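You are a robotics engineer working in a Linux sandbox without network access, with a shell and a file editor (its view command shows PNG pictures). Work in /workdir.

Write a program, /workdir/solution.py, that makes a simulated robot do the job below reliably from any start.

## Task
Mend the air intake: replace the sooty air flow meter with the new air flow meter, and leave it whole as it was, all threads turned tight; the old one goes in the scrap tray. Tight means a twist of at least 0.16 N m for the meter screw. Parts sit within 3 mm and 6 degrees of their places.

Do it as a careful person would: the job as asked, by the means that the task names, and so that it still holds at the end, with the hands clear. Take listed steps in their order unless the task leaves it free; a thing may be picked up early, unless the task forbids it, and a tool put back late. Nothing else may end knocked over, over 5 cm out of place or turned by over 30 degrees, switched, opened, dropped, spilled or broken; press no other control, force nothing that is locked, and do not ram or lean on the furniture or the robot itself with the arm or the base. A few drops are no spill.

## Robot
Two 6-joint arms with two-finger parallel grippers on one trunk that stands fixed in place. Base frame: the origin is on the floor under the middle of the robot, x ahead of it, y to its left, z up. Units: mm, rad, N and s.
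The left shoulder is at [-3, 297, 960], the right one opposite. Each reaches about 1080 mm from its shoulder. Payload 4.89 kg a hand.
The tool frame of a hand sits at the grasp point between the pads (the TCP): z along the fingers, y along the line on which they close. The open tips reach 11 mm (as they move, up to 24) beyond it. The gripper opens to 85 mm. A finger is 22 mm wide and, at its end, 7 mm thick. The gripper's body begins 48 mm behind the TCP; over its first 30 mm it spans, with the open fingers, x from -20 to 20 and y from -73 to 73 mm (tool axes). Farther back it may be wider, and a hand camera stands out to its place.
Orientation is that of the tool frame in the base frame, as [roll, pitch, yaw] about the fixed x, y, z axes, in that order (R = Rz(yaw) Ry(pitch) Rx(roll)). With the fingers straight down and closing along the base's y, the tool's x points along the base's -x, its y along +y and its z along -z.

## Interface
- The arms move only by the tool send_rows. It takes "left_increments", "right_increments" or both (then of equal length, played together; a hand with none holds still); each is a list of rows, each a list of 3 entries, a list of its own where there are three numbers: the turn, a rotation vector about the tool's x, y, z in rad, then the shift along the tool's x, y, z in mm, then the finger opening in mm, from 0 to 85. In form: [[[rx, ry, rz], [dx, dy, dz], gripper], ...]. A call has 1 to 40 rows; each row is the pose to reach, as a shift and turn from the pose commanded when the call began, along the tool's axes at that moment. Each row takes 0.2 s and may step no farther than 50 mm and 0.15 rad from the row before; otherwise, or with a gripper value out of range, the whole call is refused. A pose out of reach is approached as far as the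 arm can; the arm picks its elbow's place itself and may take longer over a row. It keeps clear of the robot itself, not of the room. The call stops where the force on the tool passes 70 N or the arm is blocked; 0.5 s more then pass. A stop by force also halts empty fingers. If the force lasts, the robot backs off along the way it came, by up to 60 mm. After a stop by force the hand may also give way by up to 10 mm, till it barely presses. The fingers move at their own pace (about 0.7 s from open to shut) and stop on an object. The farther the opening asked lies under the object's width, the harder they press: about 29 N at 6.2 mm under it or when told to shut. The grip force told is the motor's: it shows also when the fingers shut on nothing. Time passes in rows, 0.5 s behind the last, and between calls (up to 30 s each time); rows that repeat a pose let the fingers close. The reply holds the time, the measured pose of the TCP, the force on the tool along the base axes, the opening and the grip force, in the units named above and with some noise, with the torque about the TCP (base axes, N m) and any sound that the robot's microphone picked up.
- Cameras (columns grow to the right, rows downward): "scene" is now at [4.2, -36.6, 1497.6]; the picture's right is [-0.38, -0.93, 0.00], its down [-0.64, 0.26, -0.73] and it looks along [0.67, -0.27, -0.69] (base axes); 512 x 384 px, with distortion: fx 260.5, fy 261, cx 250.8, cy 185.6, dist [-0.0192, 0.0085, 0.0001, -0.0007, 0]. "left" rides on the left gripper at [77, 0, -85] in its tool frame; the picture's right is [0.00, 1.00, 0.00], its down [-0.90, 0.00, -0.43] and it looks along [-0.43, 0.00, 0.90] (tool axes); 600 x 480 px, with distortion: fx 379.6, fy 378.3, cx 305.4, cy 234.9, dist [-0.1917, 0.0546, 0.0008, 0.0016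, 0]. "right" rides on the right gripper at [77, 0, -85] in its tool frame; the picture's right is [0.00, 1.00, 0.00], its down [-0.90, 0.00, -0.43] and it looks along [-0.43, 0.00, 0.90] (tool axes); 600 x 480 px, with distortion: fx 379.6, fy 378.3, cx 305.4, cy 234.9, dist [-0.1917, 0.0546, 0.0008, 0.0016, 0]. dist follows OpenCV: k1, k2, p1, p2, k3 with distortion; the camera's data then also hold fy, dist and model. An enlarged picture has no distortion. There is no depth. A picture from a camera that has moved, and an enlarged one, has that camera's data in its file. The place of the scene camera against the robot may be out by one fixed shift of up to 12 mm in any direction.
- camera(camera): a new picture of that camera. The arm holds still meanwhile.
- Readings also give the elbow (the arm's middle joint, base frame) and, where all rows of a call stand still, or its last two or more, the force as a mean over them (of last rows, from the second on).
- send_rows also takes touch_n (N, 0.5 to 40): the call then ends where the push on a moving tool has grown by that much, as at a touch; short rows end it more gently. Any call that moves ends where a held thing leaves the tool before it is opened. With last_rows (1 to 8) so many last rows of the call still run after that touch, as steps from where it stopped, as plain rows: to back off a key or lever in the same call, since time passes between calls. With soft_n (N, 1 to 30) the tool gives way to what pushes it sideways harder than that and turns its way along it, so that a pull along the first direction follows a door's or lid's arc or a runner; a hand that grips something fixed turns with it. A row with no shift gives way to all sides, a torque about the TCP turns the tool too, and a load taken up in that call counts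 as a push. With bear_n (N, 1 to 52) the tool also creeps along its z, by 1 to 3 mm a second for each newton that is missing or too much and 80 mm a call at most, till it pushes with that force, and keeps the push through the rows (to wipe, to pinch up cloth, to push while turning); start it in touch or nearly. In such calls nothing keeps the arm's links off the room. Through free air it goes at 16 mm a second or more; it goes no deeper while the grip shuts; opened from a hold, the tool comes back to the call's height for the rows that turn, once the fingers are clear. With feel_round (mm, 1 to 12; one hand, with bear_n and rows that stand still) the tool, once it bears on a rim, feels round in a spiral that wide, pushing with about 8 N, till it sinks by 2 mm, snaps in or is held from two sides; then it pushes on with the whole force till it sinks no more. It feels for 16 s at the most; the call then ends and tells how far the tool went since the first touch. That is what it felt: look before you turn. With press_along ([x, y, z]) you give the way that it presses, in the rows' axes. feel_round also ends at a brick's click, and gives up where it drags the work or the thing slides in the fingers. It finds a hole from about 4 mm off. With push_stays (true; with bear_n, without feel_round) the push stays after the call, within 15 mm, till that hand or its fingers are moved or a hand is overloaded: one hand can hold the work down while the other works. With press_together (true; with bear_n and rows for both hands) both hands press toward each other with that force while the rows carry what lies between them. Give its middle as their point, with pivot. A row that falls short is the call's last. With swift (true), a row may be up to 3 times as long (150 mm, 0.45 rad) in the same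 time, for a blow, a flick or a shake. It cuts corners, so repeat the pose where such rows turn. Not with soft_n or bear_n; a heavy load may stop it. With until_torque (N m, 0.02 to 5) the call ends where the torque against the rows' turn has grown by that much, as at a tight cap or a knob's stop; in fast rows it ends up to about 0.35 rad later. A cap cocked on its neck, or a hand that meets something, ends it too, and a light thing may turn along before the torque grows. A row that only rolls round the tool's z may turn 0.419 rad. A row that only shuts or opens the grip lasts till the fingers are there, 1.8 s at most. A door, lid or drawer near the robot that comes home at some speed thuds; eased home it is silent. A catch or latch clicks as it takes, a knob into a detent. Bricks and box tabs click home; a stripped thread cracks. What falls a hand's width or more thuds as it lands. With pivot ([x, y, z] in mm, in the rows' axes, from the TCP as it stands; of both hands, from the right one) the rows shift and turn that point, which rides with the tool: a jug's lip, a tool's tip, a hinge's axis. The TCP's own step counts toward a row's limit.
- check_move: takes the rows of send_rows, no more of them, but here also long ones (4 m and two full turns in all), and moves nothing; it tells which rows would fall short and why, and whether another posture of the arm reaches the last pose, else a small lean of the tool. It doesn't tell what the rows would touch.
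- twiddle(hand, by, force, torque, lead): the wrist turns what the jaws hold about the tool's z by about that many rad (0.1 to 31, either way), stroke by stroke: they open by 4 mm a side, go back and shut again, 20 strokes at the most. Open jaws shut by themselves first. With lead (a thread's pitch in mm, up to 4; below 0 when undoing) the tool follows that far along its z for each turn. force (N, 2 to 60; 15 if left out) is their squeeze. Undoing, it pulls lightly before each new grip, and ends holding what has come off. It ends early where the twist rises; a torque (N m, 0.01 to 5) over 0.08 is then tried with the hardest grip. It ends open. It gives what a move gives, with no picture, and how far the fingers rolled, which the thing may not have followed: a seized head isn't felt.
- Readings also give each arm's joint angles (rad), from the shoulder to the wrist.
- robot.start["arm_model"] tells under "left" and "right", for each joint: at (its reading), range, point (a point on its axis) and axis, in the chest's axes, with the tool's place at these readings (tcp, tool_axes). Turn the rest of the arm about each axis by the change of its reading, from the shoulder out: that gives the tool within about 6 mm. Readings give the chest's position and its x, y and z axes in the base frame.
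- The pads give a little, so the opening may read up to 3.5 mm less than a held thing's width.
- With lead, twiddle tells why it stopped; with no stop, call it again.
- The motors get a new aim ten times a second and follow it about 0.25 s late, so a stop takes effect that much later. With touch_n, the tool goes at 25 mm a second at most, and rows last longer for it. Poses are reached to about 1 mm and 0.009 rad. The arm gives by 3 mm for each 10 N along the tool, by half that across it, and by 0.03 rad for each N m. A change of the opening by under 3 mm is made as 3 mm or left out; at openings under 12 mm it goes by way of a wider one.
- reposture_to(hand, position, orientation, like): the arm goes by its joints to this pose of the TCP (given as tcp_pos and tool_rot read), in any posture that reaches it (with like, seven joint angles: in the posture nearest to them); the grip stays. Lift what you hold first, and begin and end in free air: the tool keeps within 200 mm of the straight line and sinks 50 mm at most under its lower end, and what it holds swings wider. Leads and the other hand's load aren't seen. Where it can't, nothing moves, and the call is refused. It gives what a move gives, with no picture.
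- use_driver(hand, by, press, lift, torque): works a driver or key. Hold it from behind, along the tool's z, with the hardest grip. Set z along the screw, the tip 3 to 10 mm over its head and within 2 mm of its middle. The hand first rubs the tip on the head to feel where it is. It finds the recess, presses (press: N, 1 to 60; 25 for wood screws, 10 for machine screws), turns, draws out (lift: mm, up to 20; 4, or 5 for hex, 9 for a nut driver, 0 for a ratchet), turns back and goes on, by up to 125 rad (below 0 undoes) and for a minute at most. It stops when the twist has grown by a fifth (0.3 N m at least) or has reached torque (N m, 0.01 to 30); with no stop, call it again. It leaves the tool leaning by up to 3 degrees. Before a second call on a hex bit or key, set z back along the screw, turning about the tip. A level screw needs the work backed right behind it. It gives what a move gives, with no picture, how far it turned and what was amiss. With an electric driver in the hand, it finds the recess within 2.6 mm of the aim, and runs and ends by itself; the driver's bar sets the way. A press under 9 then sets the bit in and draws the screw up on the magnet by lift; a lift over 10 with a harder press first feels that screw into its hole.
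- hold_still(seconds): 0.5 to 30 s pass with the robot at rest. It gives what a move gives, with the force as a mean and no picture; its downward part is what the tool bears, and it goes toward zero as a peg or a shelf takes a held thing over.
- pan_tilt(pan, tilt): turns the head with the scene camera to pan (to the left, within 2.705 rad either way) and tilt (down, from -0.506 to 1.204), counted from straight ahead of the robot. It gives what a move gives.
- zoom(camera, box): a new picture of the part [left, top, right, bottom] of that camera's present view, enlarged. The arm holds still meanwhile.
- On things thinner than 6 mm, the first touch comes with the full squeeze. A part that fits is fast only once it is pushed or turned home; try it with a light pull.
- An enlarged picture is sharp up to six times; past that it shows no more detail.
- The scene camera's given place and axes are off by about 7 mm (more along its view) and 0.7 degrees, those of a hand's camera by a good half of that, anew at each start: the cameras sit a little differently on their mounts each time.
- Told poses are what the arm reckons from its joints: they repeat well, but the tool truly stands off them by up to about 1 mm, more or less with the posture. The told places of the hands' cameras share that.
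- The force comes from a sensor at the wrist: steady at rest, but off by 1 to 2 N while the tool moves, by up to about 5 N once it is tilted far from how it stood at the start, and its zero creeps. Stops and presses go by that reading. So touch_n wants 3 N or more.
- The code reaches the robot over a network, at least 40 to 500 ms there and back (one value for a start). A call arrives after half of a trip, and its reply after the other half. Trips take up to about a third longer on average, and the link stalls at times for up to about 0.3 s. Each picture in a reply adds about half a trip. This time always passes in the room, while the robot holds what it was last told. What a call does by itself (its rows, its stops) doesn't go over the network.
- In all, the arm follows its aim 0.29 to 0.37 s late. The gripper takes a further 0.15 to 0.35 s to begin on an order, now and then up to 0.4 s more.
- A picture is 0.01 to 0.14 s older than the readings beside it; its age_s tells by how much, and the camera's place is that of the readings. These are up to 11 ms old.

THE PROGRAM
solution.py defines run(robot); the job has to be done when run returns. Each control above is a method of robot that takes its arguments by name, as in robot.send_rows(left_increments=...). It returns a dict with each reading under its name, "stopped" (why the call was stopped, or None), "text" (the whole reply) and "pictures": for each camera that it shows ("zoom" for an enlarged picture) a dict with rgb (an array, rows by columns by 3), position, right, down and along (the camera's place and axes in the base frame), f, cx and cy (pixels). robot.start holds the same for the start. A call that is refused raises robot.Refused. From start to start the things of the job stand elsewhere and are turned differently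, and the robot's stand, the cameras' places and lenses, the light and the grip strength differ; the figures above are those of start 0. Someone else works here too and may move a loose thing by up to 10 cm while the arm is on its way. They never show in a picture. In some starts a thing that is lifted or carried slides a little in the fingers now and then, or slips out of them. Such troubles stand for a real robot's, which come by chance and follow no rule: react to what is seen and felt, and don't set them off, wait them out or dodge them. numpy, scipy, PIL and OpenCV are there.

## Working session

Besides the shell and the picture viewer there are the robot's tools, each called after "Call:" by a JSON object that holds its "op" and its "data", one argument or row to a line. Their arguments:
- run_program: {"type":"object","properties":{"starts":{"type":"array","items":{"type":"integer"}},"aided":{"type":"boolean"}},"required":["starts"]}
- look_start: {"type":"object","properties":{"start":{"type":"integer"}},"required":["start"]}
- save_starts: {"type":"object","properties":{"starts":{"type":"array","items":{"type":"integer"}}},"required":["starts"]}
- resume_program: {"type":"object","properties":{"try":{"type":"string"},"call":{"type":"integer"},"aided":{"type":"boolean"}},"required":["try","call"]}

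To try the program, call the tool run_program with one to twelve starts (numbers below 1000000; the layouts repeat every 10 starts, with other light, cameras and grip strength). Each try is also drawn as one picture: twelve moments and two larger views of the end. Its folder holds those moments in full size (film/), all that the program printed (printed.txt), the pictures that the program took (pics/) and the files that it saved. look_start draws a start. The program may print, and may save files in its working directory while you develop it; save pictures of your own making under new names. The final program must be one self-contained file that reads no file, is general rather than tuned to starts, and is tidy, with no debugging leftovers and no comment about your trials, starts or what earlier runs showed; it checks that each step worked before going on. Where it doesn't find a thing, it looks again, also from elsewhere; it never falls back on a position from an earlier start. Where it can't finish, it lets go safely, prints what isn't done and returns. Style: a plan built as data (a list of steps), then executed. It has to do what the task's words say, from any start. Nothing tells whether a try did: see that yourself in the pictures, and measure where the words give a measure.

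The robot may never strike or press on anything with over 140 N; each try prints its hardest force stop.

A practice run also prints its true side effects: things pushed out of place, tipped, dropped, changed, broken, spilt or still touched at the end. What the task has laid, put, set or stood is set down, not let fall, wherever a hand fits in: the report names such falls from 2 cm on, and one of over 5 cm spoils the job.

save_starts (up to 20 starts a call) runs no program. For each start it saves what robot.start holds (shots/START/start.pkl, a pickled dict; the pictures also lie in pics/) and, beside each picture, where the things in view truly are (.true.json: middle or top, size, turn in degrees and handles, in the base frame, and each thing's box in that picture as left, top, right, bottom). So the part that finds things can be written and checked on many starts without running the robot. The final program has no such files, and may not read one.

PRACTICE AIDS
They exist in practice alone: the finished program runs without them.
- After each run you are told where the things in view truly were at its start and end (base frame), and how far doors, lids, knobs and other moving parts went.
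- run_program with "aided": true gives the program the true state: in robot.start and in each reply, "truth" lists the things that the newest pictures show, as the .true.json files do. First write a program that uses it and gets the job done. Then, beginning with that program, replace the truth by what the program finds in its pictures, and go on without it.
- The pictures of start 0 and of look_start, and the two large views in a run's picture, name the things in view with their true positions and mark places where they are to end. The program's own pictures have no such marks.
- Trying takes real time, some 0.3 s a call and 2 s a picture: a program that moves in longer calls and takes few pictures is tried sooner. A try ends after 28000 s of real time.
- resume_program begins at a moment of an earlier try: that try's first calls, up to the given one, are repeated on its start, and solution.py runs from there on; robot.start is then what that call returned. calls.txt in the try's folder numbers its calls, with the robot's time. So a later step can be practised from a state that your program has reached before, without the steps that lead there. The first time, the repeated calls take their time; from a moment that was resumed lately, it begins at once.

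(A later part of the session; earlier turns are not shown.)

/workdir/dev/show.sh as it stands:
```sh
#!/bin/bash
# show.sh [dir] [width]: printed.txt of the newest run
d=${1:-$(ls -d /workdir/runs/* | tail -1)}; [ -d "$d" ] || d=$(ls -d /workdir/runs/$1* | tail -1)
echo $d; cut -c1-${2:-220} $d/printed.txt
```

Call:
{"op": "run_program", "data": {
  "starts": [40,41,42,43],
  "aided": true
}}

```text
start 40: the program ran to its end; ended at 939 s after 448 calls; force stops 0; side effects: none; picture: runs/029_start40/film.png
truly, at the start (base frame, mm): new air flow meter middle [630.0, -183.0, 777.0], turned 97.0 degrees; meter screw middle [799.0, -248.0, 837.0], turned -45.0 degrees; meter screw middle [822.0, -294.0, 837.0], turned -45.0 degrees; sooty air flow meter middle [816.0, -265.0, 822.0], turned -45.0 degrees; scrap tray top [926.0, -513.0, 744.0], turned -47.0 degrees; meter stand middle [615.0, -119.0, 765.0], turned -34.0 degrees
truly, at the end (base frame, mm): new air flow meter middle [630.0, -183.0, 777.0], turned 97.0 degrees; meter screw middle [799.0, -248.0, 837.0], turned -45.0 degrees; sooty air flow meter middle [816.0, -265.0, 822.0], turned -45.0 degrees; scrap tray top [926.0, -513.0, 744.0], turned -47.0 degrees
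.09, 0.09, 0.06, 0.04, 0.03, 0.07, 0.06, 0.12, 0.05, 0.08, 0.06, 0.08, 0.05, 0.13, 0.1, 0.08, 0.06, 0.1, 0.11, 0.19, 0.18, 0.2, 0.07]
[ 301  618.9] find_near RAISED the new meter is not to be found
[ 301  618.9]      shares [0.01, 0.02, 0.02, 0.01, 0.03, 0.03, 0.03, 0.03, 0.02, 0.02, 0.02, 0.02, 0.05, 0.07, 0.02, 0.04, 0.06, 0.07, 0.03, 0.04, 0.1, 0.12, 0.03, 0.04, 0.11, 0.09, 0.09, 0.06, 0.04, 0.03, 0.07, 0.06, 0.12, 0.05, 0.08, 0.06, 0.08, 0.05, 0.13, 0.1, 0.08, 0.06, 0.1, 0.11, 0.19, 0.18, 0.2, 0.07]
stand the new meter in the meter stand: the new meter is not to be found
[ 302  625.0] recover [] -> None  
[ 374  772.0]   find_loose RAISED the new meter is not to be found
[ 374  772.0]        shares [0.01, 0.01, 0.01, 0.01, 0.02, 0.02, 0.05, 0.04, 0.03, 0.03, 0.02, 0.02, 0.07, 0.04, 0.07, 0.08, 0.07, 0.11, 0.04, 0.03, 0.05, 0.04, 0.01, 0.04, 0.06, 0.02, 0.12, 0.09, 0.08, 0.08, 0.06, 0.05, 0.07, 0.07, 0.07, 0.07, 0.1, 0.1, 0.04, 0.05, 0.06, 0.04, 0.11, 0.05, 0.07, 0.05, 0.1, 0.15, 0.0, 0.0, 0.0, 0.0, 0.0, 0.0]
[ 374  772.0] find_near RAISED the new meter is not to be found
[ 374  772.0]      shares [0.01, 0.01, 0.01, 0.01, 0.02, 0.02, 0.05, 0.04, 0.03, 0.03, 0.02, 0.02, 0.07, 0.04, 0.07, 0.08, 0.07, 0.11, 0.04, 0.03, 0.05, 0.04, 0.01, 0.04, 0.06, 0.02, 0.12, 0.09, 0.08, 0.08, 0.06, 0.05, 0.07, 0.07, 0.07, 0.07, 0.1, 0.1, 0.04, 0.05, 0.06, 0.04, 0.11, 0.05, 0.07, 0.05, 0.1, 0.15, 0.0, 0.0, 0.0, 0.0, 0.0, 0.0]
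stand the new meter in the meter stand: the new meter is not to be found
[ 375  777.8] recover [] -> None  
[ 448  938.3]   find_loose RAISED the new meter is not to be found
[ 448  938.3]        shares [0.0, 0.04, 0.03, 0.03, 0.01, 0.02, 0.01, 0.01, 0.05, 0.05, 0.02, 0.02, 0.07, 0.03, 0.05, 0.06, 0.08, 0.04, 0.09, 0.1, 0.03, 0.02, 0.03, 0.08, 0.13, 0.02, 0.11, 0.03, 0.04, 0.03, 0.08, 0.08, 0.12, 0.05, 0.07, 0.07, 0.0, 0.0, 0.0, 0.0, 0.0, 0.0, 0.0, 0.0, 0.0, 0.0, 0.0, 0.0, 0.05, 0.05, 0.06, 0.07, 0.03, 0.05]
[ 448  938.3] find_near RAISED the new meter is not to be found
[ 448  938.3]      shares [0.0, 0.04, 0.03, 0.03, 0.01, 0.02, 0.01, 0.01, 0.05, 0.05, 0.02, 0.02, 0.07, 0.03, 0.05, 0.06, 0.08, 0.04, 0.09, 0.1, 0.03, 0.02, 0.03, 0.08, 0.13, 0.02, 0.11, 0.03, 0.04, 0.03, 0.08, 0.08, 0.12, 0.05, 0.07, 0.07, 0.0, 0.0, 0.0, 0.0, 0.0, 0.0, 0.0, 0.0, 0.0, 0.0, 0.0, 0.0, 0.05, 0.05, 0.06, 0.07, 0.03, 0.05]
stand the new meter in the meter stand: the new meter is not to be found
[ 448  938.3] FAILED stand the new meter in the meter stand
[ 448  938.3] end

start 41: the program ran to its end; ended at 812 s after 310 calls; force stops 0; side effects: none; picture: runs/029_start41/film.png
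truly, at the start (base frame, mm): new air flow meter middle [713.0, -68.0, 776.0], turned -2.0 degrees; meter screw middle [822.0, -293.0, 837.0], turned -45.0 degrees; sooty air flow meter middle [816.0, -265.0, 822.0], turned -45.0 degrees; scrap tray top [931.0, -511.0, 744.0], turned -71.0 degrees; meter stand middle [663.0, -60.0, 765.0], turned -19.0 degrees
truly, at the end (base frame, mm): new air flow meter middle [816.0, -265.0, 822.0], turned -45.0 degrees; meter screw middle [799.0, -247.0, 838.0], turned -131.0 degrees; meter screw middle [822.0, -293.0, 838.0], turned -135.0 degrees; sooty air flow meter middle [934.0, -514.0, 759.0], turned 157.0 degrees; scrap tray top [931.0, -511.0, 744.0], turned -71.0 degrees
 283  749.2]   feel [P([515.01 140.35 907.62] y179.9 t179.1), 6.00, 5.00] -> -0.02 r p=[515.1 140.4 907.6] f=[ 0.1  0.5 -0.6] m=[-0.08  0.    0.03] w=26.8 q5=0.71 
[ 284  750.7]   grip [0.00] -> 5.90 l p=[513.3 148.6 844. ] f=[ 4.5 -1.   1.3] m=[ 0.15  0.34 -0.11] w=5.9 q5=-1.96 
[ 285  752.1]     grip [40.80] -> 40.70 r p=[515.4 140.2 907.9] f=[ 0.   0.  -0.5] m=[-0.01  0.    0.03] w=40.7 q5=0.70 
[ 286  753.9]   let_go [] -> None  
[ 286  753.9] pass_driver [G(w27.0 z[ 0.42 -0.   -0.91] y[0. 1. 0.])] -> None  
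[ 289  758.4] find_standing [rack] -> P([1049.73 -335.77  739.5 ] y-48.8 t0.0)  
[ 293  768.7] find_near [driver] -> P([513.24 140.1  803.26] y120.0 t0.3)  
[ 293  768.7]      shares [0.86]
[ 293  768.7] choose_grasp [driver, P([513.24 140.1  803.26] y120.0 t0.3), <generator object driver_grasps at 0x7f317be59b90>, [P([1049.73 -335.77  744.5 ] y11.7 t0.0)]] -> G(w27.0 z[ 0.42 -0.   -0.91] y[0. 1. 0.])  cpu 4.3
[ 295  774.5]   still_there [driver] -> True  
[ 295  774.5]        shares [0.8]
[ 296  777.7]   feel [P([515.06 136.68 911.23] y-59.9 t155.3), 6.00, 5.00] -> -0.32 r p=[514.7 136.8 911. ] f=[ 0.7 -0.1 -1.4] m=[0.08 0.1  0.07] w=40.7 q5=-1.54 
[ 297  779.0]   grip [0.00] -> 26.80 r p=[515.  136.8 910.9] f=[ 1.9  0.1 -1.6] m=[0.13 0.12 0.07] w=26.8 q5=-1.54 
[ 297  779.0] take [driver, G(w27.0 z[ 0.42 -0.   -0.91] y[0. 1. 0.])] -> None  
[ 298  780.6] grip [40.00] -> 40.00 l p=[512.4 148.2 843.7] f=[ 1.8 -1.2  1.8] m=[ 0.19  0.07 -0.18] w=40.0 q5=-1.96 
[ 299  784.0] feel [P([514.98 136.74 976.1 ] y-59.9 t155.4), 15.00, 5.00] -> -0.10 r p=[514.7 136.6 976.2] f=[ 0.8  0.2 -1.9] m=[0.05 0.13 0.06] w=26.8 q5=-1.54 
[ 299  784.0] place_for_load [[P([1049.73 -335.77  744.5 ] y11.7 t0.0)]] -> P([1049.73 -335.77  744.5 ] y11.7 t0.0)  
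[ 301  789.4] still_stands [rack] -> True  
[ 302  796.1]      stop: stopped in row 30 (right hand): the force on the tool changed by as much as was asked; the commanded pose now lies on the row's line, as far along as the tool g
[ 302  796.1] feel [P([1045.63 -336.61  844.21] y-168.3 t155.0), 5.00, 2.50] -> 7.80 r p=[1046.1 -336.1  852. ] f=[-0.6 -0.4  0.3] m=[ 0.07 -0.12  0.04] w=26.8 q5=-0.26 
[ 303  797.7]   grip [40.80] -> 40.70 r p=[1045.8 -336.9  851.8] f=[-0.6 -0.9 -0.4] m=[ 0.1  -0.09  0.06] w=40.7 q5=-0.27 
[ 304  799.4] let_go [] -> None  
[ 308  804.8] find_near [driver] -> P([1050.11 -335.93  745.  ] y13.0 t0.2)  
[ 308  804.8]      shares [0.88]
[ 308  804.8] ==== 16 take the hands clear
[ 310  811.9] end

start 42: the program ran to its end; ended at 124 s after 72 calls; force stops 0; side effects: none; picture: runs/029_start42/film.png
truly, at the start (base frame, mm): new air flow meter middle [893.0, 50.0, 755.0], turned -134.0 degrees; sooty air flow meter middle [887.0, -195.0, 822.0], turned -45.0 degrees; scrap tray top [966.0, -405.0, 744.0], turned -33.0 degrees; meter stand middle [772.0, 24.0, 765.0], turned -38.0 degrees
truly, at the end (base frame, mm): new air flow meter middle [893.0, 50.0, 755.0], turned -134.0 degrees; sooty air flow meter middle [887.0, -195.0, 822.0], turned -45.0 degrees; scrap tray top [966.0, -405.0, 744.0], turned -33.0 degrees; meter stand middle [772.0, 24.0, 765.0], turned -38.0 degrees; leaflet middle [1144.0, 37.0, 873.0], turned -37.0 degrees; tool stand middle [1054.0, -274.0, 770.0], turned -47.0 degrees
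0.00] -> [[None, [ 893.06 -222.17  843.91]], [V, V]]  
[  29   57.9]   see_screws [P([ 881.23 -198.01  834.61] y-42.1 t0.0), 20.00] -> [[None, [ 892.97 -222.44  844.52]], [V, V]]  
[  39   71.6]   see_screws [P([ 877.84 -194.22  834.61] y-42.1 t0.0), 20.00] -> [[[ 869.4  -176.56  844.79], [ 893.05 -222.4   844.85]], [V, V]]  
[  39   71.6] find_seat [] -> [[ 869.4  -176.56  844.79], [ 893.05 -222.4   844.85]]  cpu 2.5
[  39   71.6] ==== 3 stand the new meter in the meter stand
[  47   82.8]   find_loose [new meter] -> P([903.61  48.95 764.26] y-134.5 t65.6)  cpu 3.4
[  47   82.8]        shares [0.73, 0.45, 0.73, 0.29, 0.38, 0.41]
[  47   82.8] find_near [new meter] -> P([903.61  48.95 764.26] y-134.5 t65.6)  cpu 3.4
[  47   82.8]      shares [0.73, 0.45, 0.73, 0.29, 0.38, 0.41]
[  47   82.8] choose_grasp RAISED the hand cannot get at the new meter
stand the new meter in the meter stand: the hand cannot get at the new meter
[  48   88.5] recover [] -> None  
[  52   94.2] find_near [new meter] -> P([903.65  48.81 764.42] y-133.5 t66.6)  
[  52   94.2]      shares [0.83]
[  52   94.2] choose_grasp RAISED the hand cannot get at the new meter
stand the new meter in the meter stand: the hand cannot get at the new meter
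[  53   96.9] recover [] -> None  
[  57  101.2] find_near [new meter] -> P([903.31  48.93 764.98] y-133.7 t66.5)  
[  57  101.2]      shares [0.83]
[  57  101.2] choose_grasp RAISED the hand cannot get at the new meter
stand the new meter in the meter stand: the hand cannot get at the new meter
[  58  103.9] recover [] -> None  
[  62  108.2] find_near [new meter] -> P([903.64  48.81 764.63] y-133.7 t66.6)  
[  62  108.2]      shares [0.79]
[  62  108.2] choose_grasp RAISED the hand cannot get at the new meter
stand the new meter in the meter stand: the hand cannot get at the new meter
[  63  110.9] recover [] -> None  
[  67  116.7] find_near [new meter] -> P([903.38  49.02 764.51] y-133.9 t65.9)  
[  67  116.7]      shares [0.83]
[  67  116.7] choose_grasp RAISED the hand cannot get at the new meter
stand the new meter in the meter stand: the hand cannot get at the new meter
[  68  119.3] recover [] -> None  
[  72  123.8] find_near [new meter] -> P([903.4   49.17 764.51] y-134.0 t65.9)  
[  72  123.8]      shares [0.85]
[  72  123.8] choose_grasp RAISED the hand cannot get at the new meter
stand the new meter in the meter stand: the hand cannot get at the new meter
[  72  123.8] FAILED stand the new meter in the meter stand
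[  72  123.8] end

start 43: the program ran to its end; ended at 124 s after 55 calls; force stops 0; side effects: none; picture: runs/029_start43/film.png
truly, at the start (base frame, mm): new air flow meter middle [646.0, -178.0, 757.0], turned -123.0 degrees; meter screw middle [834.0, -212.0, 837.0], turned -45.0 degrees; meter screw middle [858.0, -258.0, 837.0], turned -45.0 degrees; sooty air flow meter middle [851.0, -230.0, 822.0], turned -45.0 degrees; scrap tray top [923.0, -430.0, 744.0], turned -59.0 degrees; meter stand middle [653.0, -57.0, 765.0], turned -34.0 degrees
truly, at the end (base frame, mm): new air flow meter middle [646.0, -178.0, 757.0], turned -123.0 degrees; scrap tray top [923.0, -430.0, 744.0], turned -59.0 degrees; meter stand middle [653.0, -57.0, 765.0], turned -34.0 degrees; scrap tray middle [923.0, -430.0, 752.0], turned -59.0 degrees
t0.0), 'driver': P([1042.26 -317.57  744.12] y-17.2 t0.0), 'rack': P([1033.27 -330.02  739.12] y92.9 t0.0)} cpu 2.8
[  18   36.0] ==== 2 find the old meter in the intake
[  22   47.3]   see_screws [P([ 840.77 -236.19  834.12] y-45.0 t0.0), 20.00] -> [[[ 833.65 -212.36  843.58], [ 857.31 -258.4   843.5 ]], [V, V]]  
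[  22   47.3] find_seat [] -> [[ 833.65 -212.36  843.58], [ 857.31 -258.4   843.5 ]]  
[  22   47.3] ==== 3 stand the new meter in the meter stand
[  30   61.4]   find_loose [new meter] -> P([ 633.65 -171.1   753.16] y-123.0 t81.4)  cpu 3.5
[  30   61.4]        shares [0.77, 0.44, 0.77, 0.4, 0.47, 0.65]
[  30   61.4] find_near [new meter] -> P([ 633.65 -171.1   753.16] y-123.0 t81.4)  cpu 3.5
[  30   61.4]      shares [0.77, 0.44, 0.77, 0.4, 0.47, 0.65]
[  30   61.4] choose_grasp RAISED the hand cannot get at the new meter
stand the new meter in the meter stand: the hand cannot get at the new meter
[  31   67.8] recover [] -> None  
[  35   77.0] find_near [new meter] -> P([ 633.51 -171.09  753.77] y-122.8 t81.1)  
[  35   77.0]      shares [0.76]
[  35   77.0] choose_grasp RAISED the hand cannot get at the new meter
stand the new meter in the meter stand: the hand cannot get at the new meter
[  36   80.2] recover [] -> None  
[  40   88.7] find_near [new meter] -> P([ 633.62 -171.08  754.08] y-122.8 t81.2)  
[  40   88.7]      shares [0.74]
[  40   88.7] choose_grasp RAISED the hand cannot get at the new meter
stand the new meter in the meter stand: the hand cannot get at the new meter
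[  41   91.8] recover [] -> None  
[  45  100.3] find_near [new meter] -> P([ 633.8  -171.18  754.04] y-122.8 t81.2)  
[  45  100.3]      shares [0.73]
[  45  100.3] choose_grasp RAISED the hand cannot get at the new meter
stand the new meter in the meter stand: the hand cannot get at the new meter
[  46  103.4] recover [] -> None  
[  50  111.9] find_near [new meter] -> P([ 633.67 -171.12  754.14] y-122.9 t81.3)  
[  50  111.9]      shares [0.7]
[  50  111.9] choose_grasp RAISED the hand cannot get at the new meter
stand the new meter in the meter stand: the hand cannot get at the new meter
[  51  115.0] recover [] -> None  
[  55  123.5] find_near [new meter] -> P([ 633.7  -171.08  754.14] y-122.8 t81.2)  
[  55  123.5]      shares [0.72]
[  55  123.5] choose_grasp RAISED the hand cannot get at the new meter
stand the new meter in the meter stand: the hand cannot get at the new meter
[  55  123.5] FAILED stand the new meter in the meter stand
[  55  123.5] end
```

```bash
cd /workdir; dev/show.sh 029_start41 190 | grep -v "shares\|  grip\|let_go\|stop: stopped in row .* the force on the tool changed" | cut -c1-190 | head -150; for s in 40 42 43; do dev/show.sh 029_start$s 420 | head -8; done
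```

```text
/workdir/runs/029_start41
[   0    0.0] ==== 0 look over the bench
[   4    3.6] survey [] -> None {'left arm': P([0. 0. 0.] y0.0 t0.0), 'bench': P([653.47 -41.09 750.7 ] y0.0 t0.0), 'stand': P([653.47 -41.09 750.7 ] y161.2 t0.0), 'intake': P([ 793.55 -246.
[   4    3.6] ==== 1 calibrate the hand's camera
[  18   27.4] calibrate [] -> None mount [-0.2  -0.17 -0.07] [ 1.95 -1.3   6.63] {'left arm': P([0. 0. 0.] y0.0 t0.0), 'bench': P([662.61 -59.47 739.5 ] y0.0 t0.0), 'stand': P([662.61 -59.47
[  18   27.4] ==== 2 find the old meter in the intake
[  22   36.9]   see_screws [P([ 811.59 -264.41  834.5 ] y-39.3 t0.0), 20.00] -> [[[ 799.57 -247.43  844.87], [ 823.03 -293.28  844.94]], [V, V]]  
[  22   36.9] find_seat [] -> [[ 799.57 -247.43  844.87], [ 823.03 -293.28  844.94]]  
[  22   36.9] ==== 3 stand the new meter in the meter stand
[  30   47.4]   find_loose [new meter] -> P([714.45 -72.58 788.94] y-1.8 t4.2)  cpu 3.4
[  30   47.4] find_near [new meter] -> P([714.45 -72.58 788.94] y-1.8 t4.2)  cpu 3.4
[  30   47.4] choose_grasp [new meter, P([714.45 -72.58 788.94] y-1.8 t4.2), <generator object meter_grasps at 0x7f317c9c2b00>, [P([674.5  -25.49 789.5 ] y0.0 t0.0), P([674.5  -25.49 789.5 ]
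[  32   59.4]   still_there [new meter] -> True  
[  33   62.6]   feel [P([716.48 -73.71 820.36] y-91.9 t175.8), 6.00, 5.00] -> 0.02 r p=[716.  -74.  820.4] f=[-0.1  0.4 -0.1] m=[-0.05 -0.01  0.01] w=41.6 q5=-1.25 
[  34   64.5] take [new meter, G(w28.0 z[ 0. -0. -1.] y[-1.  0.  0.])] -> None  
[  35   68.0] feel [P([716.3  -73.89 885.43] y-91.9 t175.7), 15.00, 5.00] -> 0.03 r p=[716.6 -73.6 885.4] f=[ 0.3  0.  -1.1] m=[-0.01  0.05 -0.02] w=27.9 q5=-1.26 
[  37   70.3] inspect_meter [] -> False  
[  37   70.3]    INSPECT 0.98 [-0.42 -0.88 -0.37] [-0.52  0.    0.  ]
[  37   70.3]    INSPECT 0.59 [ 0.01 26.06 -7.79] [23.48 -0.   -0.  ]
[  37   70.3]    INSPECT 0.97 [-0.42 -0.91 -0.34] [-0.54 -0.    0.  ]
[  37   70.3]    INSPECT 0.98 [-0.42 -0.86 -0.39] [-0.52 -0.    0.  ]
[  37   70.3]    INSPECT 0.98 [-0.42 -0.83 -0.4 ] [-0.5 -0.  -0. ]
[  37   70.3]    INSPECT 0.33 [  0.23 -26.55  -0.48] [-33.56   0.     0.  ]
[  37   70.3]    INSPECT 0.97 [-0.36 -0.54 -0.34] [-0.17 -0.   -0.  ]
[  37   70.3]    TRUE [([540.0, -120.0, 817.0], -2.0, 4)] P([ 541.55 -124.17  829.98] y-1.6 t4.4)
[  37   70.3] place_for_load [[P([674.5  -25.49 789.5 ] y0.0 t0.0), P([674.5  -25.49 789.5 ] y15.0 t0.0), P([674.5  -25.49 789.5 ] y30.0 t0.0), P([674.5  -25.49 789.5 ] y45.0 t0.0)..48]] -> 
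[  39   73.5] still_stands [stand] -> True  
[  40   79.7] feel [P([650.46 -93.61 813.02] y-150.0 t180.0), 5.00, 2.50] -> 8.78 r p=[650.5 -93.7 821.8] f=[ 0.1 -0.1  0.7] m=[ 0.03 -0.03  0.01] w=27.9 q5=-0.22 
[  46   91.3] find_near [new meter] -> P([651.02 -93.78 789.5 ] y-60.1 t0.0)  
[  46   91.3] ==== 4 choose where to pass the driver
[  46   91.3] ==== 5 bring the left hand there
[  48   98.2] ==== 6 fetch the driver
[  54  106.6] find_loose [driver] -> P([1049.58 -336.31  744.43] y11.7 t0.3)  cpu 3.0
[  54  106.6] choose_grasp [driver, P([1049.58 -336.31  744.43] y11.7 t0.3), <generator object driver_grasps at 0x7f317be596d0>, [P([512.61 140.53 804.5 ] y-180.0 t0.0), P([512.61 140.53 804
[  56  114.7]   still_there [driver] -> True  
[  57  117.7]   feel [P([1045.45 -336.77  852.38] y-168.3 t155.2), 6.00, 5.00] -> 0.25 r p=[1045.2 -337.2  852.5] f=[-1.4 -0.6 -0.1] m=[ 0.06 -0.17  0.01] w=42.0 q5=-0.26 
[  58  119.0] take [driver, G(w27.0 z[ 0.42 -0.   -0.91] y[0. 1. 0.])] -> None  
[  59  122.5] feel [P([1045.31 -336.93  917.43] y-168.3 t155.3), 15.00, 5.00] -> 0.63 r p=[1045.6 -337.2  916.8] f=[-1.  -1.1 -1. ] m=[ 0.14 -0.12  0.04] w=26.8 q5=-0.26 
[  59  122.5]   place_for_load [[P([512.61 140.53 804.5 ] y-180.0 t0.0), P([512.61 140.53 804.5 ] y-120.0 t0.0), P([512.61 140.53 804.5 ] y-60.0 t0.0), P([512.61 140.53 804.5 ] y0.0 t0.0)..6
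[  61  131.6]   feel [P([510.22 136.37 912.55] y-120.0 t155.0), 6.00, 5.00] -> -0.55 r p=[510.3 136.4 912. ] f=[-0.7 -0.9 -1. ] m=[ 0.12 -0.1  -0.01] w=26.8 q5=-0.37 
[  64  136.2] pass_driver [None] -> None  
[  64  136.2] ==== 7 undo the first screw
[  69  146.1] find_near [driver] -> P([513.75 140.16 804.26] y60.7 t0.4)  
[  69  146.1] choose_grasp [driver, P([513.75 140.16 804.26] y60.7 t0.4), [G(w27.0 z[-0.  0. -1.] y[-0.87 -0.5   0.  ]), G(w27.0 z[ 0. -0. -1.] y[0.87 0.5  0.  ])], [P([513.75 140.16 804.26]
[  71  148.4]   still_there [driver] -> True  
[  72  151.6]   feel [P([513.55 139.49 908.83] y-179.3 t179.6), 6.00, 5.00] -> -0.62 r p=[513.8 138.8 908.2] f=[-0.1  0.   0. ] m=[ 0.   -0.01  0.02] w=40.7 q5=0.69 
[  73  153.1] take [driver, G(w27.0 z[ 0. -0. -1.] y[0.87 0.5  0.  ])] -> None  
[  74  154.6] grip [40.00] -> 40.00 l p=[512.8 148.4 844.1] f=[ 0.6 -1.1  0.6] m=[ 0.02  0.01 -0.02] w=40.0 q5=-1.97 
[  75  157.9] feel [P([513.66 139.32 973.6 ] y-179.4 t179.6), 15.00, 5.00] -> 0.10 r p=[513.4 139.2 973.5] f=[ 0.  -0.1 -1. ] m=[ 0.   -0.01  0.  ] w=26.8 q5=0.69 
[  78  160.1] inspect_driver [] -> [P([  1.55   0.71 104.47] y120.0 t179.4), 0.98]  
[  81  170.9] stroke [[ 799.57 -247.43  844.87], -4.71, 12] -> 11.15 r p=[ 798.8 -245.8  946.7] f=[-1.   0.4 10.3] m=[-0.07  0.14 -0.01] w=26.8 q5=-2.35 
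[  83  178.9] stroke [[ 799.57 -247.43  844.87], -4.71, 12] -> 11.54 r p=[ 798.8 -246.4  947.1] f=[-1.4  0.2  9.4] m=[-0.04  0.15  0.01] w=26.8 q5=-2.37 
[  85  186.9] stroke [[ 799.57 -247.43  844.87], -4.71, 12] -> 12.16 r p=[ 799.2 -245.2  947.7] f=[-1.9 -0.5  8.3] m=[-0.07  0.21  0.  ] w=26.8 q5=-2.35 
[  87  194.9] stroke [[ 799.57 -247.43  844.87], -4.71, 12] -> 12.85 r p=[ 798.7 -245.7  948.4] f=[-2.3 -2.  10.2] m=[-0.28  0.23 -0.01] w=26.8 q5=-2.36 
[  89  202.8] stroke [[ 799.57 -247.43  844.87], -4.71, 12] -> 13.34 r p=[ 799.1 -246.2  948.9] f=[-2.3 -1.  10.4] m=[-0.17  0.23  0.01] w=26.8 q5=-2.36 
[  91  210.9] stroke [[ 799.57 -247.43  844.87], -4.71, 12] -> 13.75 r p=[ 798.5 -246.2  949.3] f=[-2.2 -1.8  8.9] m=[-0.29  0.22 -0.01] w=26.8 q5=-2.35 
[  93  218.8] stroke [[ 799.57 -247.43  844.87], -4.71, 12] -> 14.35 r p=[ 798.4 -246.3  949.9] f=[-0.2 -0.4  9.2] m=[-0.06  0.05  0.01] w=26.8 q5=-2.35 
[  95  226.9] stroke [[ 799.57 -247.43  844.87], -4.71, 12] -> 14.95 r p=[ 799.  -246.   950.5] f=[-1.7 -1.1  9.5] m=[-0.1   0.19  0.01] w=26.8 q5=-2.36 
[  97  234.9] stroke [[ 799.57 -247.43  844.87], -4.71, 12] -> 15.05 r p=[ 799.1 -245.7  950.6] f=[-1.3 -1.4  9.9] m=[-0.1   0.14  0.01] w=26.8 q5=-2.35 
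[  98  237.7] feel [P([ 799.15 -246.1   977.63] y-41.8 t179.8), 22.00, 3.00] -> 1.73 r p=[ 799.1 -245.9  975.9] f=[-0.2  0.4 -1. ] m=[-0.06 -0.04  0.01] w=26.8 q5=-2.36 
[  98  237.7] ==== 8 undo the second screw
[ 101  241.3] inspect_driver [] -> [P([  1.64   0.08 105.47] y120.2 t178.3), 0.61]  
[ 104  256.2] stroke [[ 823.03 -293.28  844.94], -4.71, 12] -> 9.95 r p=[ 821.8 -291.9  946.5] f=[-1.2 -0.1  9.1] m=[-0.06  0.12 -0.01] w=26.8 q5=-2.35 
[ 106  264.2] stroke [[ 823.03 -293.28  844.94], -4.71, 12] -> 10.24 r p=[ 821.7 -292.4  946.8] f=[0.  0.1 9.1] m=[-0.11  0.06  0.02] w=26.8 q5=-2.36 
[ 108  272.2] stroke [[ 823.03 -293.28  844.94], -4.71, 12] -> 10.84 r p=[ 822.1 -292.1  947.4] f=[-2.1  0.2  9. ] m=[-0.06  0.12  0.01] w=26.8 q5=-2.35 
[ 110  280.4] stroke [[ 823.03 -293.28  844.94], -4.71, 12] -> 11.66 r p=[ 821.5 -291.4  948.2] f=[-1.1 -1.1  8.8] m=[-0.1   0.05  0.02] w=26.8 q5=-2.35 
[ 112  288.4] stroke [[ 823.03 -293.28  844.94], -4.71, 12] -> 11.83 r p=[ 822.2 -292.5  948.4] f=[-1.4  0.2  8.8] m=[-0.05  0.14  0.  ] w=26.8 q5=-2.37 
[ 114  296.4] stroke [[ 823.03 -293.28  844.94], -4.71, 12] -> 12.84 r p=[ 822.2 -291.7  949.4] f=[-1.5  0.3  9. ] m=[0.04 0.12 0.01] w=26.8 q5=-2.35 
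[ 116  304.4] stroke [[ 823.03 -293.28  844.94], -4.71, 12] -> 13.24 r p=[ 821.6 -292.2  949.8] f=[-1.7  0.2  9.4] m=[-0.12  0.17 -0.01] w=26.8 q5=-2.36 
[ 118  312.4] stroke [[ 823.03 -293.28  844.94], -4.71, 12] -> 13.54 r p=[ 821.6 -292.8  950.1] f=[-1.8  0.1  9.8] m=[-0.16  0.14  0.  ] w=26.8 q5=-2.36 
[ 120  320.3] stroke [[ 823.03 -293.28  844.94], -4.71, 12] -> 13.75 r p=[ 821.8 -291.8  950.3] f=[-1.1 -1.   9.5] m=[-0.21  0.07  0.  ] w=26.8 q5=-2.35 
[ 121  323.1] feel [P([ 821.83 -291.66  977.45] y-45.4 t179.8), 22.00, 3.00] -> 2.35 r p=[ 822.1 -291.7  975.1] f=[ 0.   0.2 -1.4] m=[-0.02  0.    0.  ] w=26.8 q5=-2.36 
[ 121  323.1] ==== 9 move the first screw to the new meter
[ 121  323.1]   place_for_load [[P([512.61 140.53 804.5 ] y-180.0 t0.0), P([512.61 140.53 804.5 ] y-120.0 t0.0), P([512.61 140.53 804.5 ] y-60.0 t0.0), P([512.61 140.53 804.5 ] y0.0 t0.0)..6
[ 123  331.0]   feel [P([511.75 139.33 909.97] y-119.8 t178.3), 6.00, 5.00] -> 0.24 r p=[512.  139.4 910.2] f=[-0.4  0.5 -1. ] m=[-0.07 -0.05  0.01] w=26.8 q5=-0.35 
[ 126  335.9] pass_driver [None] -> None  
[ 130  344.6] find_near [new meter] -> P([651.03 -93.85 789.5 ] y-59.9 t0.0)  
[ 134  352.3] see_screws [P([ 813.77 -268.58  834.5 ] y-44.8 t0.0)] -> [[[ 799.7  -247.03  850.08], [ 822.69 -292.79  849.79]], [V, V]]  
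[ 136  360.3]   feel [P([ 797.22 -244.56  866.74] y135.2 t180.0), 5.00, 2.00] -> 0.16 r p=[ 797.9 -244.5  866.9] f=[-0.3  0.2  0. ] m=[-0.03 -0.05  0.02] w=19.6 q5=0.83 
[ 138  364.6]   feel [P([ 797.47 -244.64  891.79] y135.3 t180.0), 6.00, 2.50] -> 0.29 r p=[ 797.2 -244.8  891.5] f=[-0.1  0.2 -0.7] m=[-0.03  0.    0.01] w=8.8 q5=0.83 
[ 138  364.6] take_screw [[ 799.7  -247.03  850.08], 0] -> True  
[ 141  371.4]   feel [P([641.3  -67.06 821.82] y120.1 t180.0), 3.00, 1.00] -> 0.34 r p=[642.  -66.9 822.1] f=[0.2 0.7 2.1] m=[-0.08  0.03  0.01] w=8.8 q5=1.40 
[ 143  374.2] insert_screw [P([651.03 -93.85 789.5 ] y-59.9 t0.0), 0] -> None  
[ 147  380.8] see_screws [P([651.03 -93.85 789.5 ] y-59.9 t0.0)] -> [[[643.47 -69.54 804.36], None], [V, V]]  
[ 147  380.8] ==== 10 move the second screw to the new meter
[ 152  388.4] find_near [new meter] -> P([651.02 -93.81 789.5 ] y-60.5 t0.0)  
[ 156  396.0] see_screws [P([ 813.77 -268.58  834.5 ] y-44.8 t0.0)] -> [[None, [ 822.55 -293.23  850.27]], [V, V]]  
[ 158  401.2]   feel [P([ 825.03 -295.7   866.94] y-44.8 t180.0), 5.00, 2.00] -> -0.13 r p=[ 825.6 -295.9  866.8] f=[0.  0.  0.1] m=[-0.01 -0.01  0.01] w=19.6 q5=-2.37 
[ 160  405.3]   feel [P([ 825.28 -295.79  891.88] y-44.8 t180.0), 6.00, 2.50] -> 0.38 r p=[ 825.2 -295.8  891.5] f=[ 0.2  0.1 -0.4] m=[-0.02  0.02  0.01] w=8.8 q5=-2.37 
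[ 160  405.3] take_screw [[ 822.55 -293.23  850.27], 1] -> True  
[ 163  412.8]   feel [P([ 655.25 -123.63  821.52] y-60.5 t180.0), 3.00, 1.00] -> 0.60 r p=[ 654.9 -123.7  822.1] f=[-0.2  0.1  0.3] m=[-0.01 -0.03  0.02] w=8.8 q5=-1.83 
[ 165  415.8] insert_screw [P([651.02 -93.81 789.5 ] y-60.5 t0.0), 1] -> None  
[ 169  422.4] see_screws [P([651.02 -93.81 789.5 ] y-60.5 t0.0)] -> [[[643.51 -69.22 806.5 ], [ 653.15 -119.24  806.53]], [V, V]]  
[ 169  422.4] ==== 11 lay the old meter in the scrap tray
[ 171  425.6]   find_standing [tray] -> P([ 932.65 -510.36  739.5 ] y108.8 t0.0)  
[ 172  425.6] tray_holds_meter [] -> False  
[ 172  425.6] choose_grasp [old meter, P([ 813.77 -268.58  834.5 ] y-44.8 t0.0), <generator object meter_grasps at 0x7f317bca5a20>, [P([ 933.15 -522.89  760.78] y0.0 t81.0), P([ 939.35 -520.
[ 174  436.8]   feel [P([ 813.96 -258.9   863.18] y-44.8 t150.0), 6.00, 5.00] -> 0.11 r p=[ 813.9 -258.7  863.2] f=[-1.3  1.1  1.7] m=[-0.08 -0.06  0.01] w=53.9 q5=-2.26 
[ 175  438.9] take [old meter, G(w40.0 z[ 0.5   0.   -0.87] y[ 0. -1.  0.])] -> None  
[ 176  442.4]      SOUND: heard: pop
[ 176  442.4] feel [P([ 813.88 -258.84  928.19] y-44.9 t150.0), 30.00, 5.00] -> -2.01 r p=[ 813.5 -259.1  930.2] f=[-1.3  0.8  0.4] m=[-0.08 -0.13  0.02] w=40.0 q5=-2.26 
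[ 176  442.4] place_for_load [[P([ 933.15 -522.89  760.78] y0.0 t81.0), P([ 939.35 -520.96  760.78] y30.0 t81.0), P([ 943.75 -516.19  760.78] y60.0 t81.0), P([ 945.18 -509.86  760.78] y90.0 
[ 178  447.2] still_stands [tray] -> True  
[ 179  451.8] feel [P([ 905.98 -528.48  781.97] y-150.0 t148.0), 5.00, 2.50] -> 9.74 r p=[ 906.3 -527.8  791.7] f=[-1.  -0.9 -0.9] m=[ 0.11 -0.14  0.02] w=40.0 q5=-0.86 
[ 183  458.2]   find_standing [tray] -> P([ 930.36 -511.67  739.5 ] y108.9 t0.0)  
[ 184  458.2] tray_holds_meter [] -> True  
[ 184  458.2] ==== 12 push the new meter home
[ 189  468.0] find_near [new meter] -> P([651.   -93.78 789.5 ] y-60.6 t0.0)  
[ 189  468.0] choose_grasp [new meter, P([651.   -93.78 789.5 ] y-60.6 t0.0), [G(w40.0 z[-0.  0. -1.] y[ 0. -1.  0.]), G(w40.0 z[-0.  0. -1.] y[0. 1. 0.])], [P([ 813.77 -268.58  834.5 ] y-44
[ 191  469.2]   still_there [new meter] -> True  
[ 192  472.2]   feel [P([657.09 -90.34 815.68] y119.4 t180.0), 6.00, 5.00] -> 0.42 r p=[657.2 -90.1 816.1] f=[-0.3  0.2 -0.2] m=[-0.03 -0.05  0.03] w=53.9 q5=1.36 
[ 193  474.6] take [new meter, G(w40.0 z[-0.  0. -1.] y[0. 1. 0.])] -> None  
[ 194  478.0] feel [P([657.16 -90.24 880.91] y119.4 t179.9), 15.00, 5.00] -> 0.11 r p=[656.7 -90.5 880.8] f=[-0.4  0.  -1.8] m=[ 0.   -0.05  0.  ] w=40.0 q5=1.36 
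[ 196  480.8] inspect_meter [] -> False  
[ 196  480.8]    INSPECT 0.94 [-0.62  0.45  0.7 ] [-0.   -0.28 -0.  ]
[ 196  480.8]    INSPECT 0.92 [-0.38  0.45  0.62] [ 0.   -0.49 -0.  ]
[ 196  480.8]    INSPECT 0.94 [-0.74  0.46  0.75] [-0.   -0.19  0.  ]
[ 196  480.8]    INSPECT 0.93 [-0.51  0.45  0.64] [ 0.   -0.36  0.  ]
[ 196  480.8]    INSPECT 0.93 [-0.29  0.44  0.57] [-0.   -0.55 -0.  ]
[ 196  480.8]    INSPECT 0.93 [-1.11  0.43  0.71] [ 0.    0.27 -0.  ]
[ 196  480.8]    INSPECT 0.85 [-0.11  0.22 -0.01] [-0.   -0.09 -0.  ]
[ 196  480.8]    TRUE [([590.0, 98.0, 817.0], -106.0, 0)] P([584.93  99.21 829.5 ] y-105.4 t0.2)
[ 198  488.6] feel [P([ 818.59 -263.5   897.1 ] y135.2 t180.0), 6.00, 2.00] -> 0.20 r p=[ 818.4 -263.8  897.3] f=[-0.4  0.  -0.3] m=[ 0.   -0.05  0.01] w=40.0 q5=0.81 
[ 199  493.9]      SOUND: heard: snap
[ 199  493.9] feel [P([ 818.59 -263.5   852.1 ] y135.2 t180.0), 24.00, 2.00] -> 9.10 r p=[ 818.6 -263.3  861.2] f=[-2.9 -0.4 18.2] m=[0.02 0.23 0.01] w=40.0 q5=0.81 
[ 206  505.9] see_screws [P([ 813.77 -268.58  834.5 ] y-44.8 t0.0)] -> [[[ 799.28 -247.07  848.79], [ 822.91 -293.26  848.64]], [V, V]]  
[ 206  505.9] ==== 13 drive the first screw tight
[ 211  516.0] find_near [driver] -> P([513.13 140.58 806.2 ] y120.5 t0.8)  
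[ 211  516.0] choose_grasp [driver, P([513.13 140.58 806.2 ] y120.5 t0.8), [G(w27.0 z[ 0.  0. -1.] y[-0.87  0.5   0.  ]), G(w27.0 z[-0. -0. -1.] y[ 0.87 -0.5   0.  ])], [P([513.13 140.58 806
[ 213  518.4]   still_there [driver] -> True  
[ 214  521.6]   feel [P([513.02 139.19 910.76] y-179.5 t179.2), 6.00, 5.00] -> 0.03 r p=[512.3 138.6 910.8] f=[-0.2 -0.1 -0.2] m=[ 0.02 -0.02  0.02] w=40.7 q5=0.69 
[ 215  523.1] take [driver, G(w27.0 z[-0. -0. -1.] y[ 0.87 -0.5   0.  ])] -> None  
[ 216  524.5] grip [40.00] -> 40.00 l p=[512.7 148.5 843.9] f=[ 0.9 -1.   1. ] m=[ 0.06  0.02 -0.07] w=40.0 q5=-1.96 
[ 217  527.8] feel [P([512.68 138.93 975.78] y-179.4 t179.2), 15.00, 5.00] -> 0.08 r p=[512.3 139.2 975.7] f=[ 0.  -0.1 -1.7] m=[0.01 0.   0.  ] w=26.8 q5=0.69 
[ 220  530.0] inspect_driver [] -> [P([  0.22   0.47 105.7 ] y60.1 t179.0), 0.96]  
[ 223  541.1] stroke [[ 799.28 -247.07  848.79], 4.71, 14] -> 14.20 r p=[ 798.6 -246.4  951. ] f=[-1.3  0.   9.5] m=[-0.03  0.05  0.02] w=26.8 q5=2.36 
[ 225  549.1] stroke [[ 799.28 -247.07  848.79], 4.71, 14] -> 13.20 r p=[ 798.9 -246.4  950. ] f=[-0.6  0.1  9.5] m=[-0.05  0.1   0.01] w=26.8 q5=2.36 
[ 227  557.1] stroke [[ 799.28 -247.07  848.79], 4.71, 14] -> 12.71 r p=[ 798.8 -246.4  949.5] f=[-1.  -0.2  9.4] m=[0.   0.04 0.01] w=26.8 q5=2.36 
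[ 229  569.4] stroke [[ 799.28 -247.07  848.79], 4.71, 35] -> 12.20 r p=[ 799.  -246.6  949. ] f=[-0.8  0.2  9.5] m=[-0.06  0.13  0.01] w=26.8 q5=2.35 
[ 231  581.6] stroke [[ 799.28 -247.07  848.79], 4.71, 35] -> 11.31 r p=[ 798.5 -246.1  948.1] f=[-0.4 -0.7  8.9] m=[-0.04 -0.02  0.02] w=26.8 q5=2.36 
[ 233  593.8] stroke [[ 799.28 -247.07  848.79], 4.71, 35] -> 10.70 r p=[ 799.  -246.6  947.5] f=[-0.9  0.   8.3] m=[-0.06  0.09  0.02] w=26.8 q5=2.35 
[ 235  606.1] stroke [[ 799.28 -247.07  848.79], 4.71, 35] -> 10.10 r p=[ 799.3 -246.7  946.9] f=[-0.4 -0.1  9.4] m=[-0.12  0.01  0.03] w=26.8 q5=2.36 
[ 237  618.3] stroke [[ 799.28 -247.07  848.79], 4.71, 35] -> 9.50 r p=[ 799.2 -247.1  946.3] f=[-0.4 -0.2  7.7] m=[-0.05  0.11  0.02] w=26.8 q5=2.35 
[ 239  624.9]      stop: stopped in row 11 (right hand): the torque grew by the amount asked; the commanded pose is now the measured one
[ 239  624.9] stroke [[ 799.28 -247.07  848.79], 4.71, 35] -> 9.40 r p=[ 799.8 -247.4  946.2] f=[-0.2  0.5  0.3] m=[-0.06 -0.08  0.02] w=26.8 q5=-1.47 
[ 247  637.1] tighten [] -> True r p=[ 799.6 -247.1  946.1] f=[-1.3  0.   9.6] m=[-0.03  0.1   0.29] w=26.8 q5=-1.22 
[ 249  641.1] feel [P([ 799.6 -247.1  976.1] y-105.5 t179.8), 22.00, 3.00] -> 5.00 r p=[ 800.3 -247.6  971.1] f=[-0.3  0.3 -1. ] m=[-0.06 -0.04  0.01] w=26.8 q5=-1.25 
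[ 249  641.1] ==== 14 drive the second screw tight
[ 252  644.7] inspect_driver [] -> [P([  0.76   0.32 103.15] y59.9 t179.1), 0.78]  
[ 255  654.8] stroke [[ 822.91 -293.26  848.64], 4.71, 14] -> 16.26 r p=[ 822.2 -293.1  950.5] f=[-0.6  1.5  8. ] m=[0.12 0.05 0.01] w=26.8 q5=2.35 
/workdir/runs/029_start40
[   0    0.0] ==== 0 look over the bench
[   4    4.2] survey [] -> None {'left arm': P([0. 0. 0.] y0.0 t0.0), 'bench': P([ 609.19 -116.52  738.88] y0.0 t0.0), 'stand': P([ 609.19 -116.52  738.88] y146.2 t0.0), 'intake': P([ 785.93 -262.45  833.88] y-42.1 t0.0), 'leaflet': P([ 873.03 -111.71  738.88] y-28.2 t0.0), 'tray': P([ 917.59 -514.84  738.88] y132.1 t0.0), 'driver': P([1025.16 -399.93  743.88] y5.7 t0.0), 'rack': P([1017.21 -397.48  738.88] y-25.4 t0
[   4    4.2] ==== 1 calibrate the hand's camera
[  18   32.5] calibrate [] -> None mount [-0.16 -0.38  0.17] [2.27 3.68 2.59] {'left arm': P([0. 0. 0.] y0.0 t0.0), 'bench': P([ 615.23 -118.04  740.85] y0.0 t0.0), 'stand': P([ 615.23 -118.04  740.85] y146.0 t0.0), 'intake': P([ 799.86 -261.34  835.85] y-42.1 t0.0), 'leaflet': P([ 884.58 -110.75  740.85] y-28.2 t0.0), 'tray': P([ 929.74 -512.34  740.85] y132.1 t0.0), 'driver': P([1036.71 -398.09  745.85] y-17.2 t0.0
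[  18   32.5] ==== 2 find the old meter in the intake
[  22   42.7]   see_screws [P([ 799.86 -261.34  835.85] y-42.1 t0.0), 20.00] -> [[[ 799.21 -247.19  846.07], [ 822.42 -293.29  846.09]], [V, V]]  
[  22   42.7] find_seat [] -> [[ 799.21 -247.19  846.07], [ 822.42 -293.29  846.09]]  
/workdir/runs/029_start42
[   0    0.0] ==== 0 look over the bench
[   4    4.0] survey [] -> None {'left arm': P([0. 0. 0.] y0.0 t0.0), 'bench': P([764.76  19.26 743.1 ] y0.0 t0.0), 'stand': P([764.76  19.26 743.1 ] y141.7 t0.0), 'intake': P([ 866.81 -205.38  838.1 ] y-42.1 t0.0), 'leaflet': P([1077.63  -51.05  743.1 ] y-36.4 t0.0), 'tray': P([ 957.84 -414.    743.1 ] y146.0 t0.0), 'driver': P([1060.31 -268.45  748.1 ] y-14.3 t0.0), 'rack': P([1055.55 -279.35  743.1 ] y95.7 t0.0)} 
[   4    4.0] ==== 1 calibrate the hand's camera
[  18   32.0] calibrate [] -> None mount [ 0.02 -0.27 -0.09] [1.56 2.8  1.16] {'left arm': P([0. 0. 0.] y0.0 t0.0), 'bench': P([772.24  24.54 739.61] y0.0 t0.0), 'stand': P([772.24  24.54 739.61] y141.9 t0.0), 'intake': P([ 881.16 -197.9   834.61] y-42.1 t0.0), 'leaflet': P([1094.84  -42.37  739.61] y-36.4 t0.0), 'tray': P([ 972.36 -407.57  739.61] y146.0 t0.0), 'driver': P([1075.62 -261.24  744.61] y-11.5 t0.0), 'ra
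[  18   32.0] ==== 2 find the old meter in the intake
[  22   42.4]   see_screws [P([ 881.16 -197.9   834.61] y-42.1 t0.0), 20.00] -> [[None, [ 893.06 -222.17  843.91]], [V, V]]  
[  29   57.9]   see_screws [P([ 881.23 -198.01  834.61] y-42.1 t0.0), 20.00] -> [[None, [ 892.97 -222.44  844.52]], [V, V]]  
/workdir/runs/029_start43
[   0    0.0] ==== 0 look over the bench
[   4    4.3] survey [] -> None {'left arm': P([0. 0. 0.] y0.0 t0.0), 'bench': P([667.77 -53.99 737.32] y0.0 t0.0), 'stand': P([667.77 -53.99 737.32] y144.7 t0.0), 'intake': P([ 848.13 -234.8   832.32] y-42.1 t0.0), 'leaflet': P([989.91 -62.82 737.32] y-42.1 t0.0), 'tray': P([ 929.31 -431.9   737.32] y124.0 t0.0), 'driver': P([1049.26 -317.28  742.32] y-17.2 t0.0), 'rack': P([1039.49 -329.46  737.32] y92.9 t0.0)} cpu
[   4    4.3] ==== 1 calibrate the hand's camera
[  18   36.0] calibrate [] -> None mount [0.06 0.18 0.13] [5.15 0.14 1.53] {'left arm': P([0. 0. 0.] y0.0 t0.0), 'bench': P([652.51 -57.62 739.12] y0.0 t0.0), 'stand': P([652.51 -57.62 739.12] y146.0 t0.0), 'intake': P([ 840.77 -236.19  834.12] y-45.0 t0.0), 'leaflet': P([983.94 -63.91 739.12] y-42.1 t0.0), 'tray': P([ 922.57 -432.38  739.12] y121.1 t0.0), 'driver': P([1042.26 -317.57  744.12] y-17.2 t0.0), 'rack': P
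[  18   36.0] ==== 2 find the old meter in the intake
[  22   47.3]   see_screws [P([ 840.77 -236.19  834.12] y-45.0 t0.0), 20.00] -> [[[ 833.65 -212.36  843.58], [ 857.31 -258.4   843.5 ]], [V, V]]  
[  22   47.3] find_seat [] -> [[ 833.65 -212.36  843.58], [ 857.31 -258.4   843.5 ]]  
```

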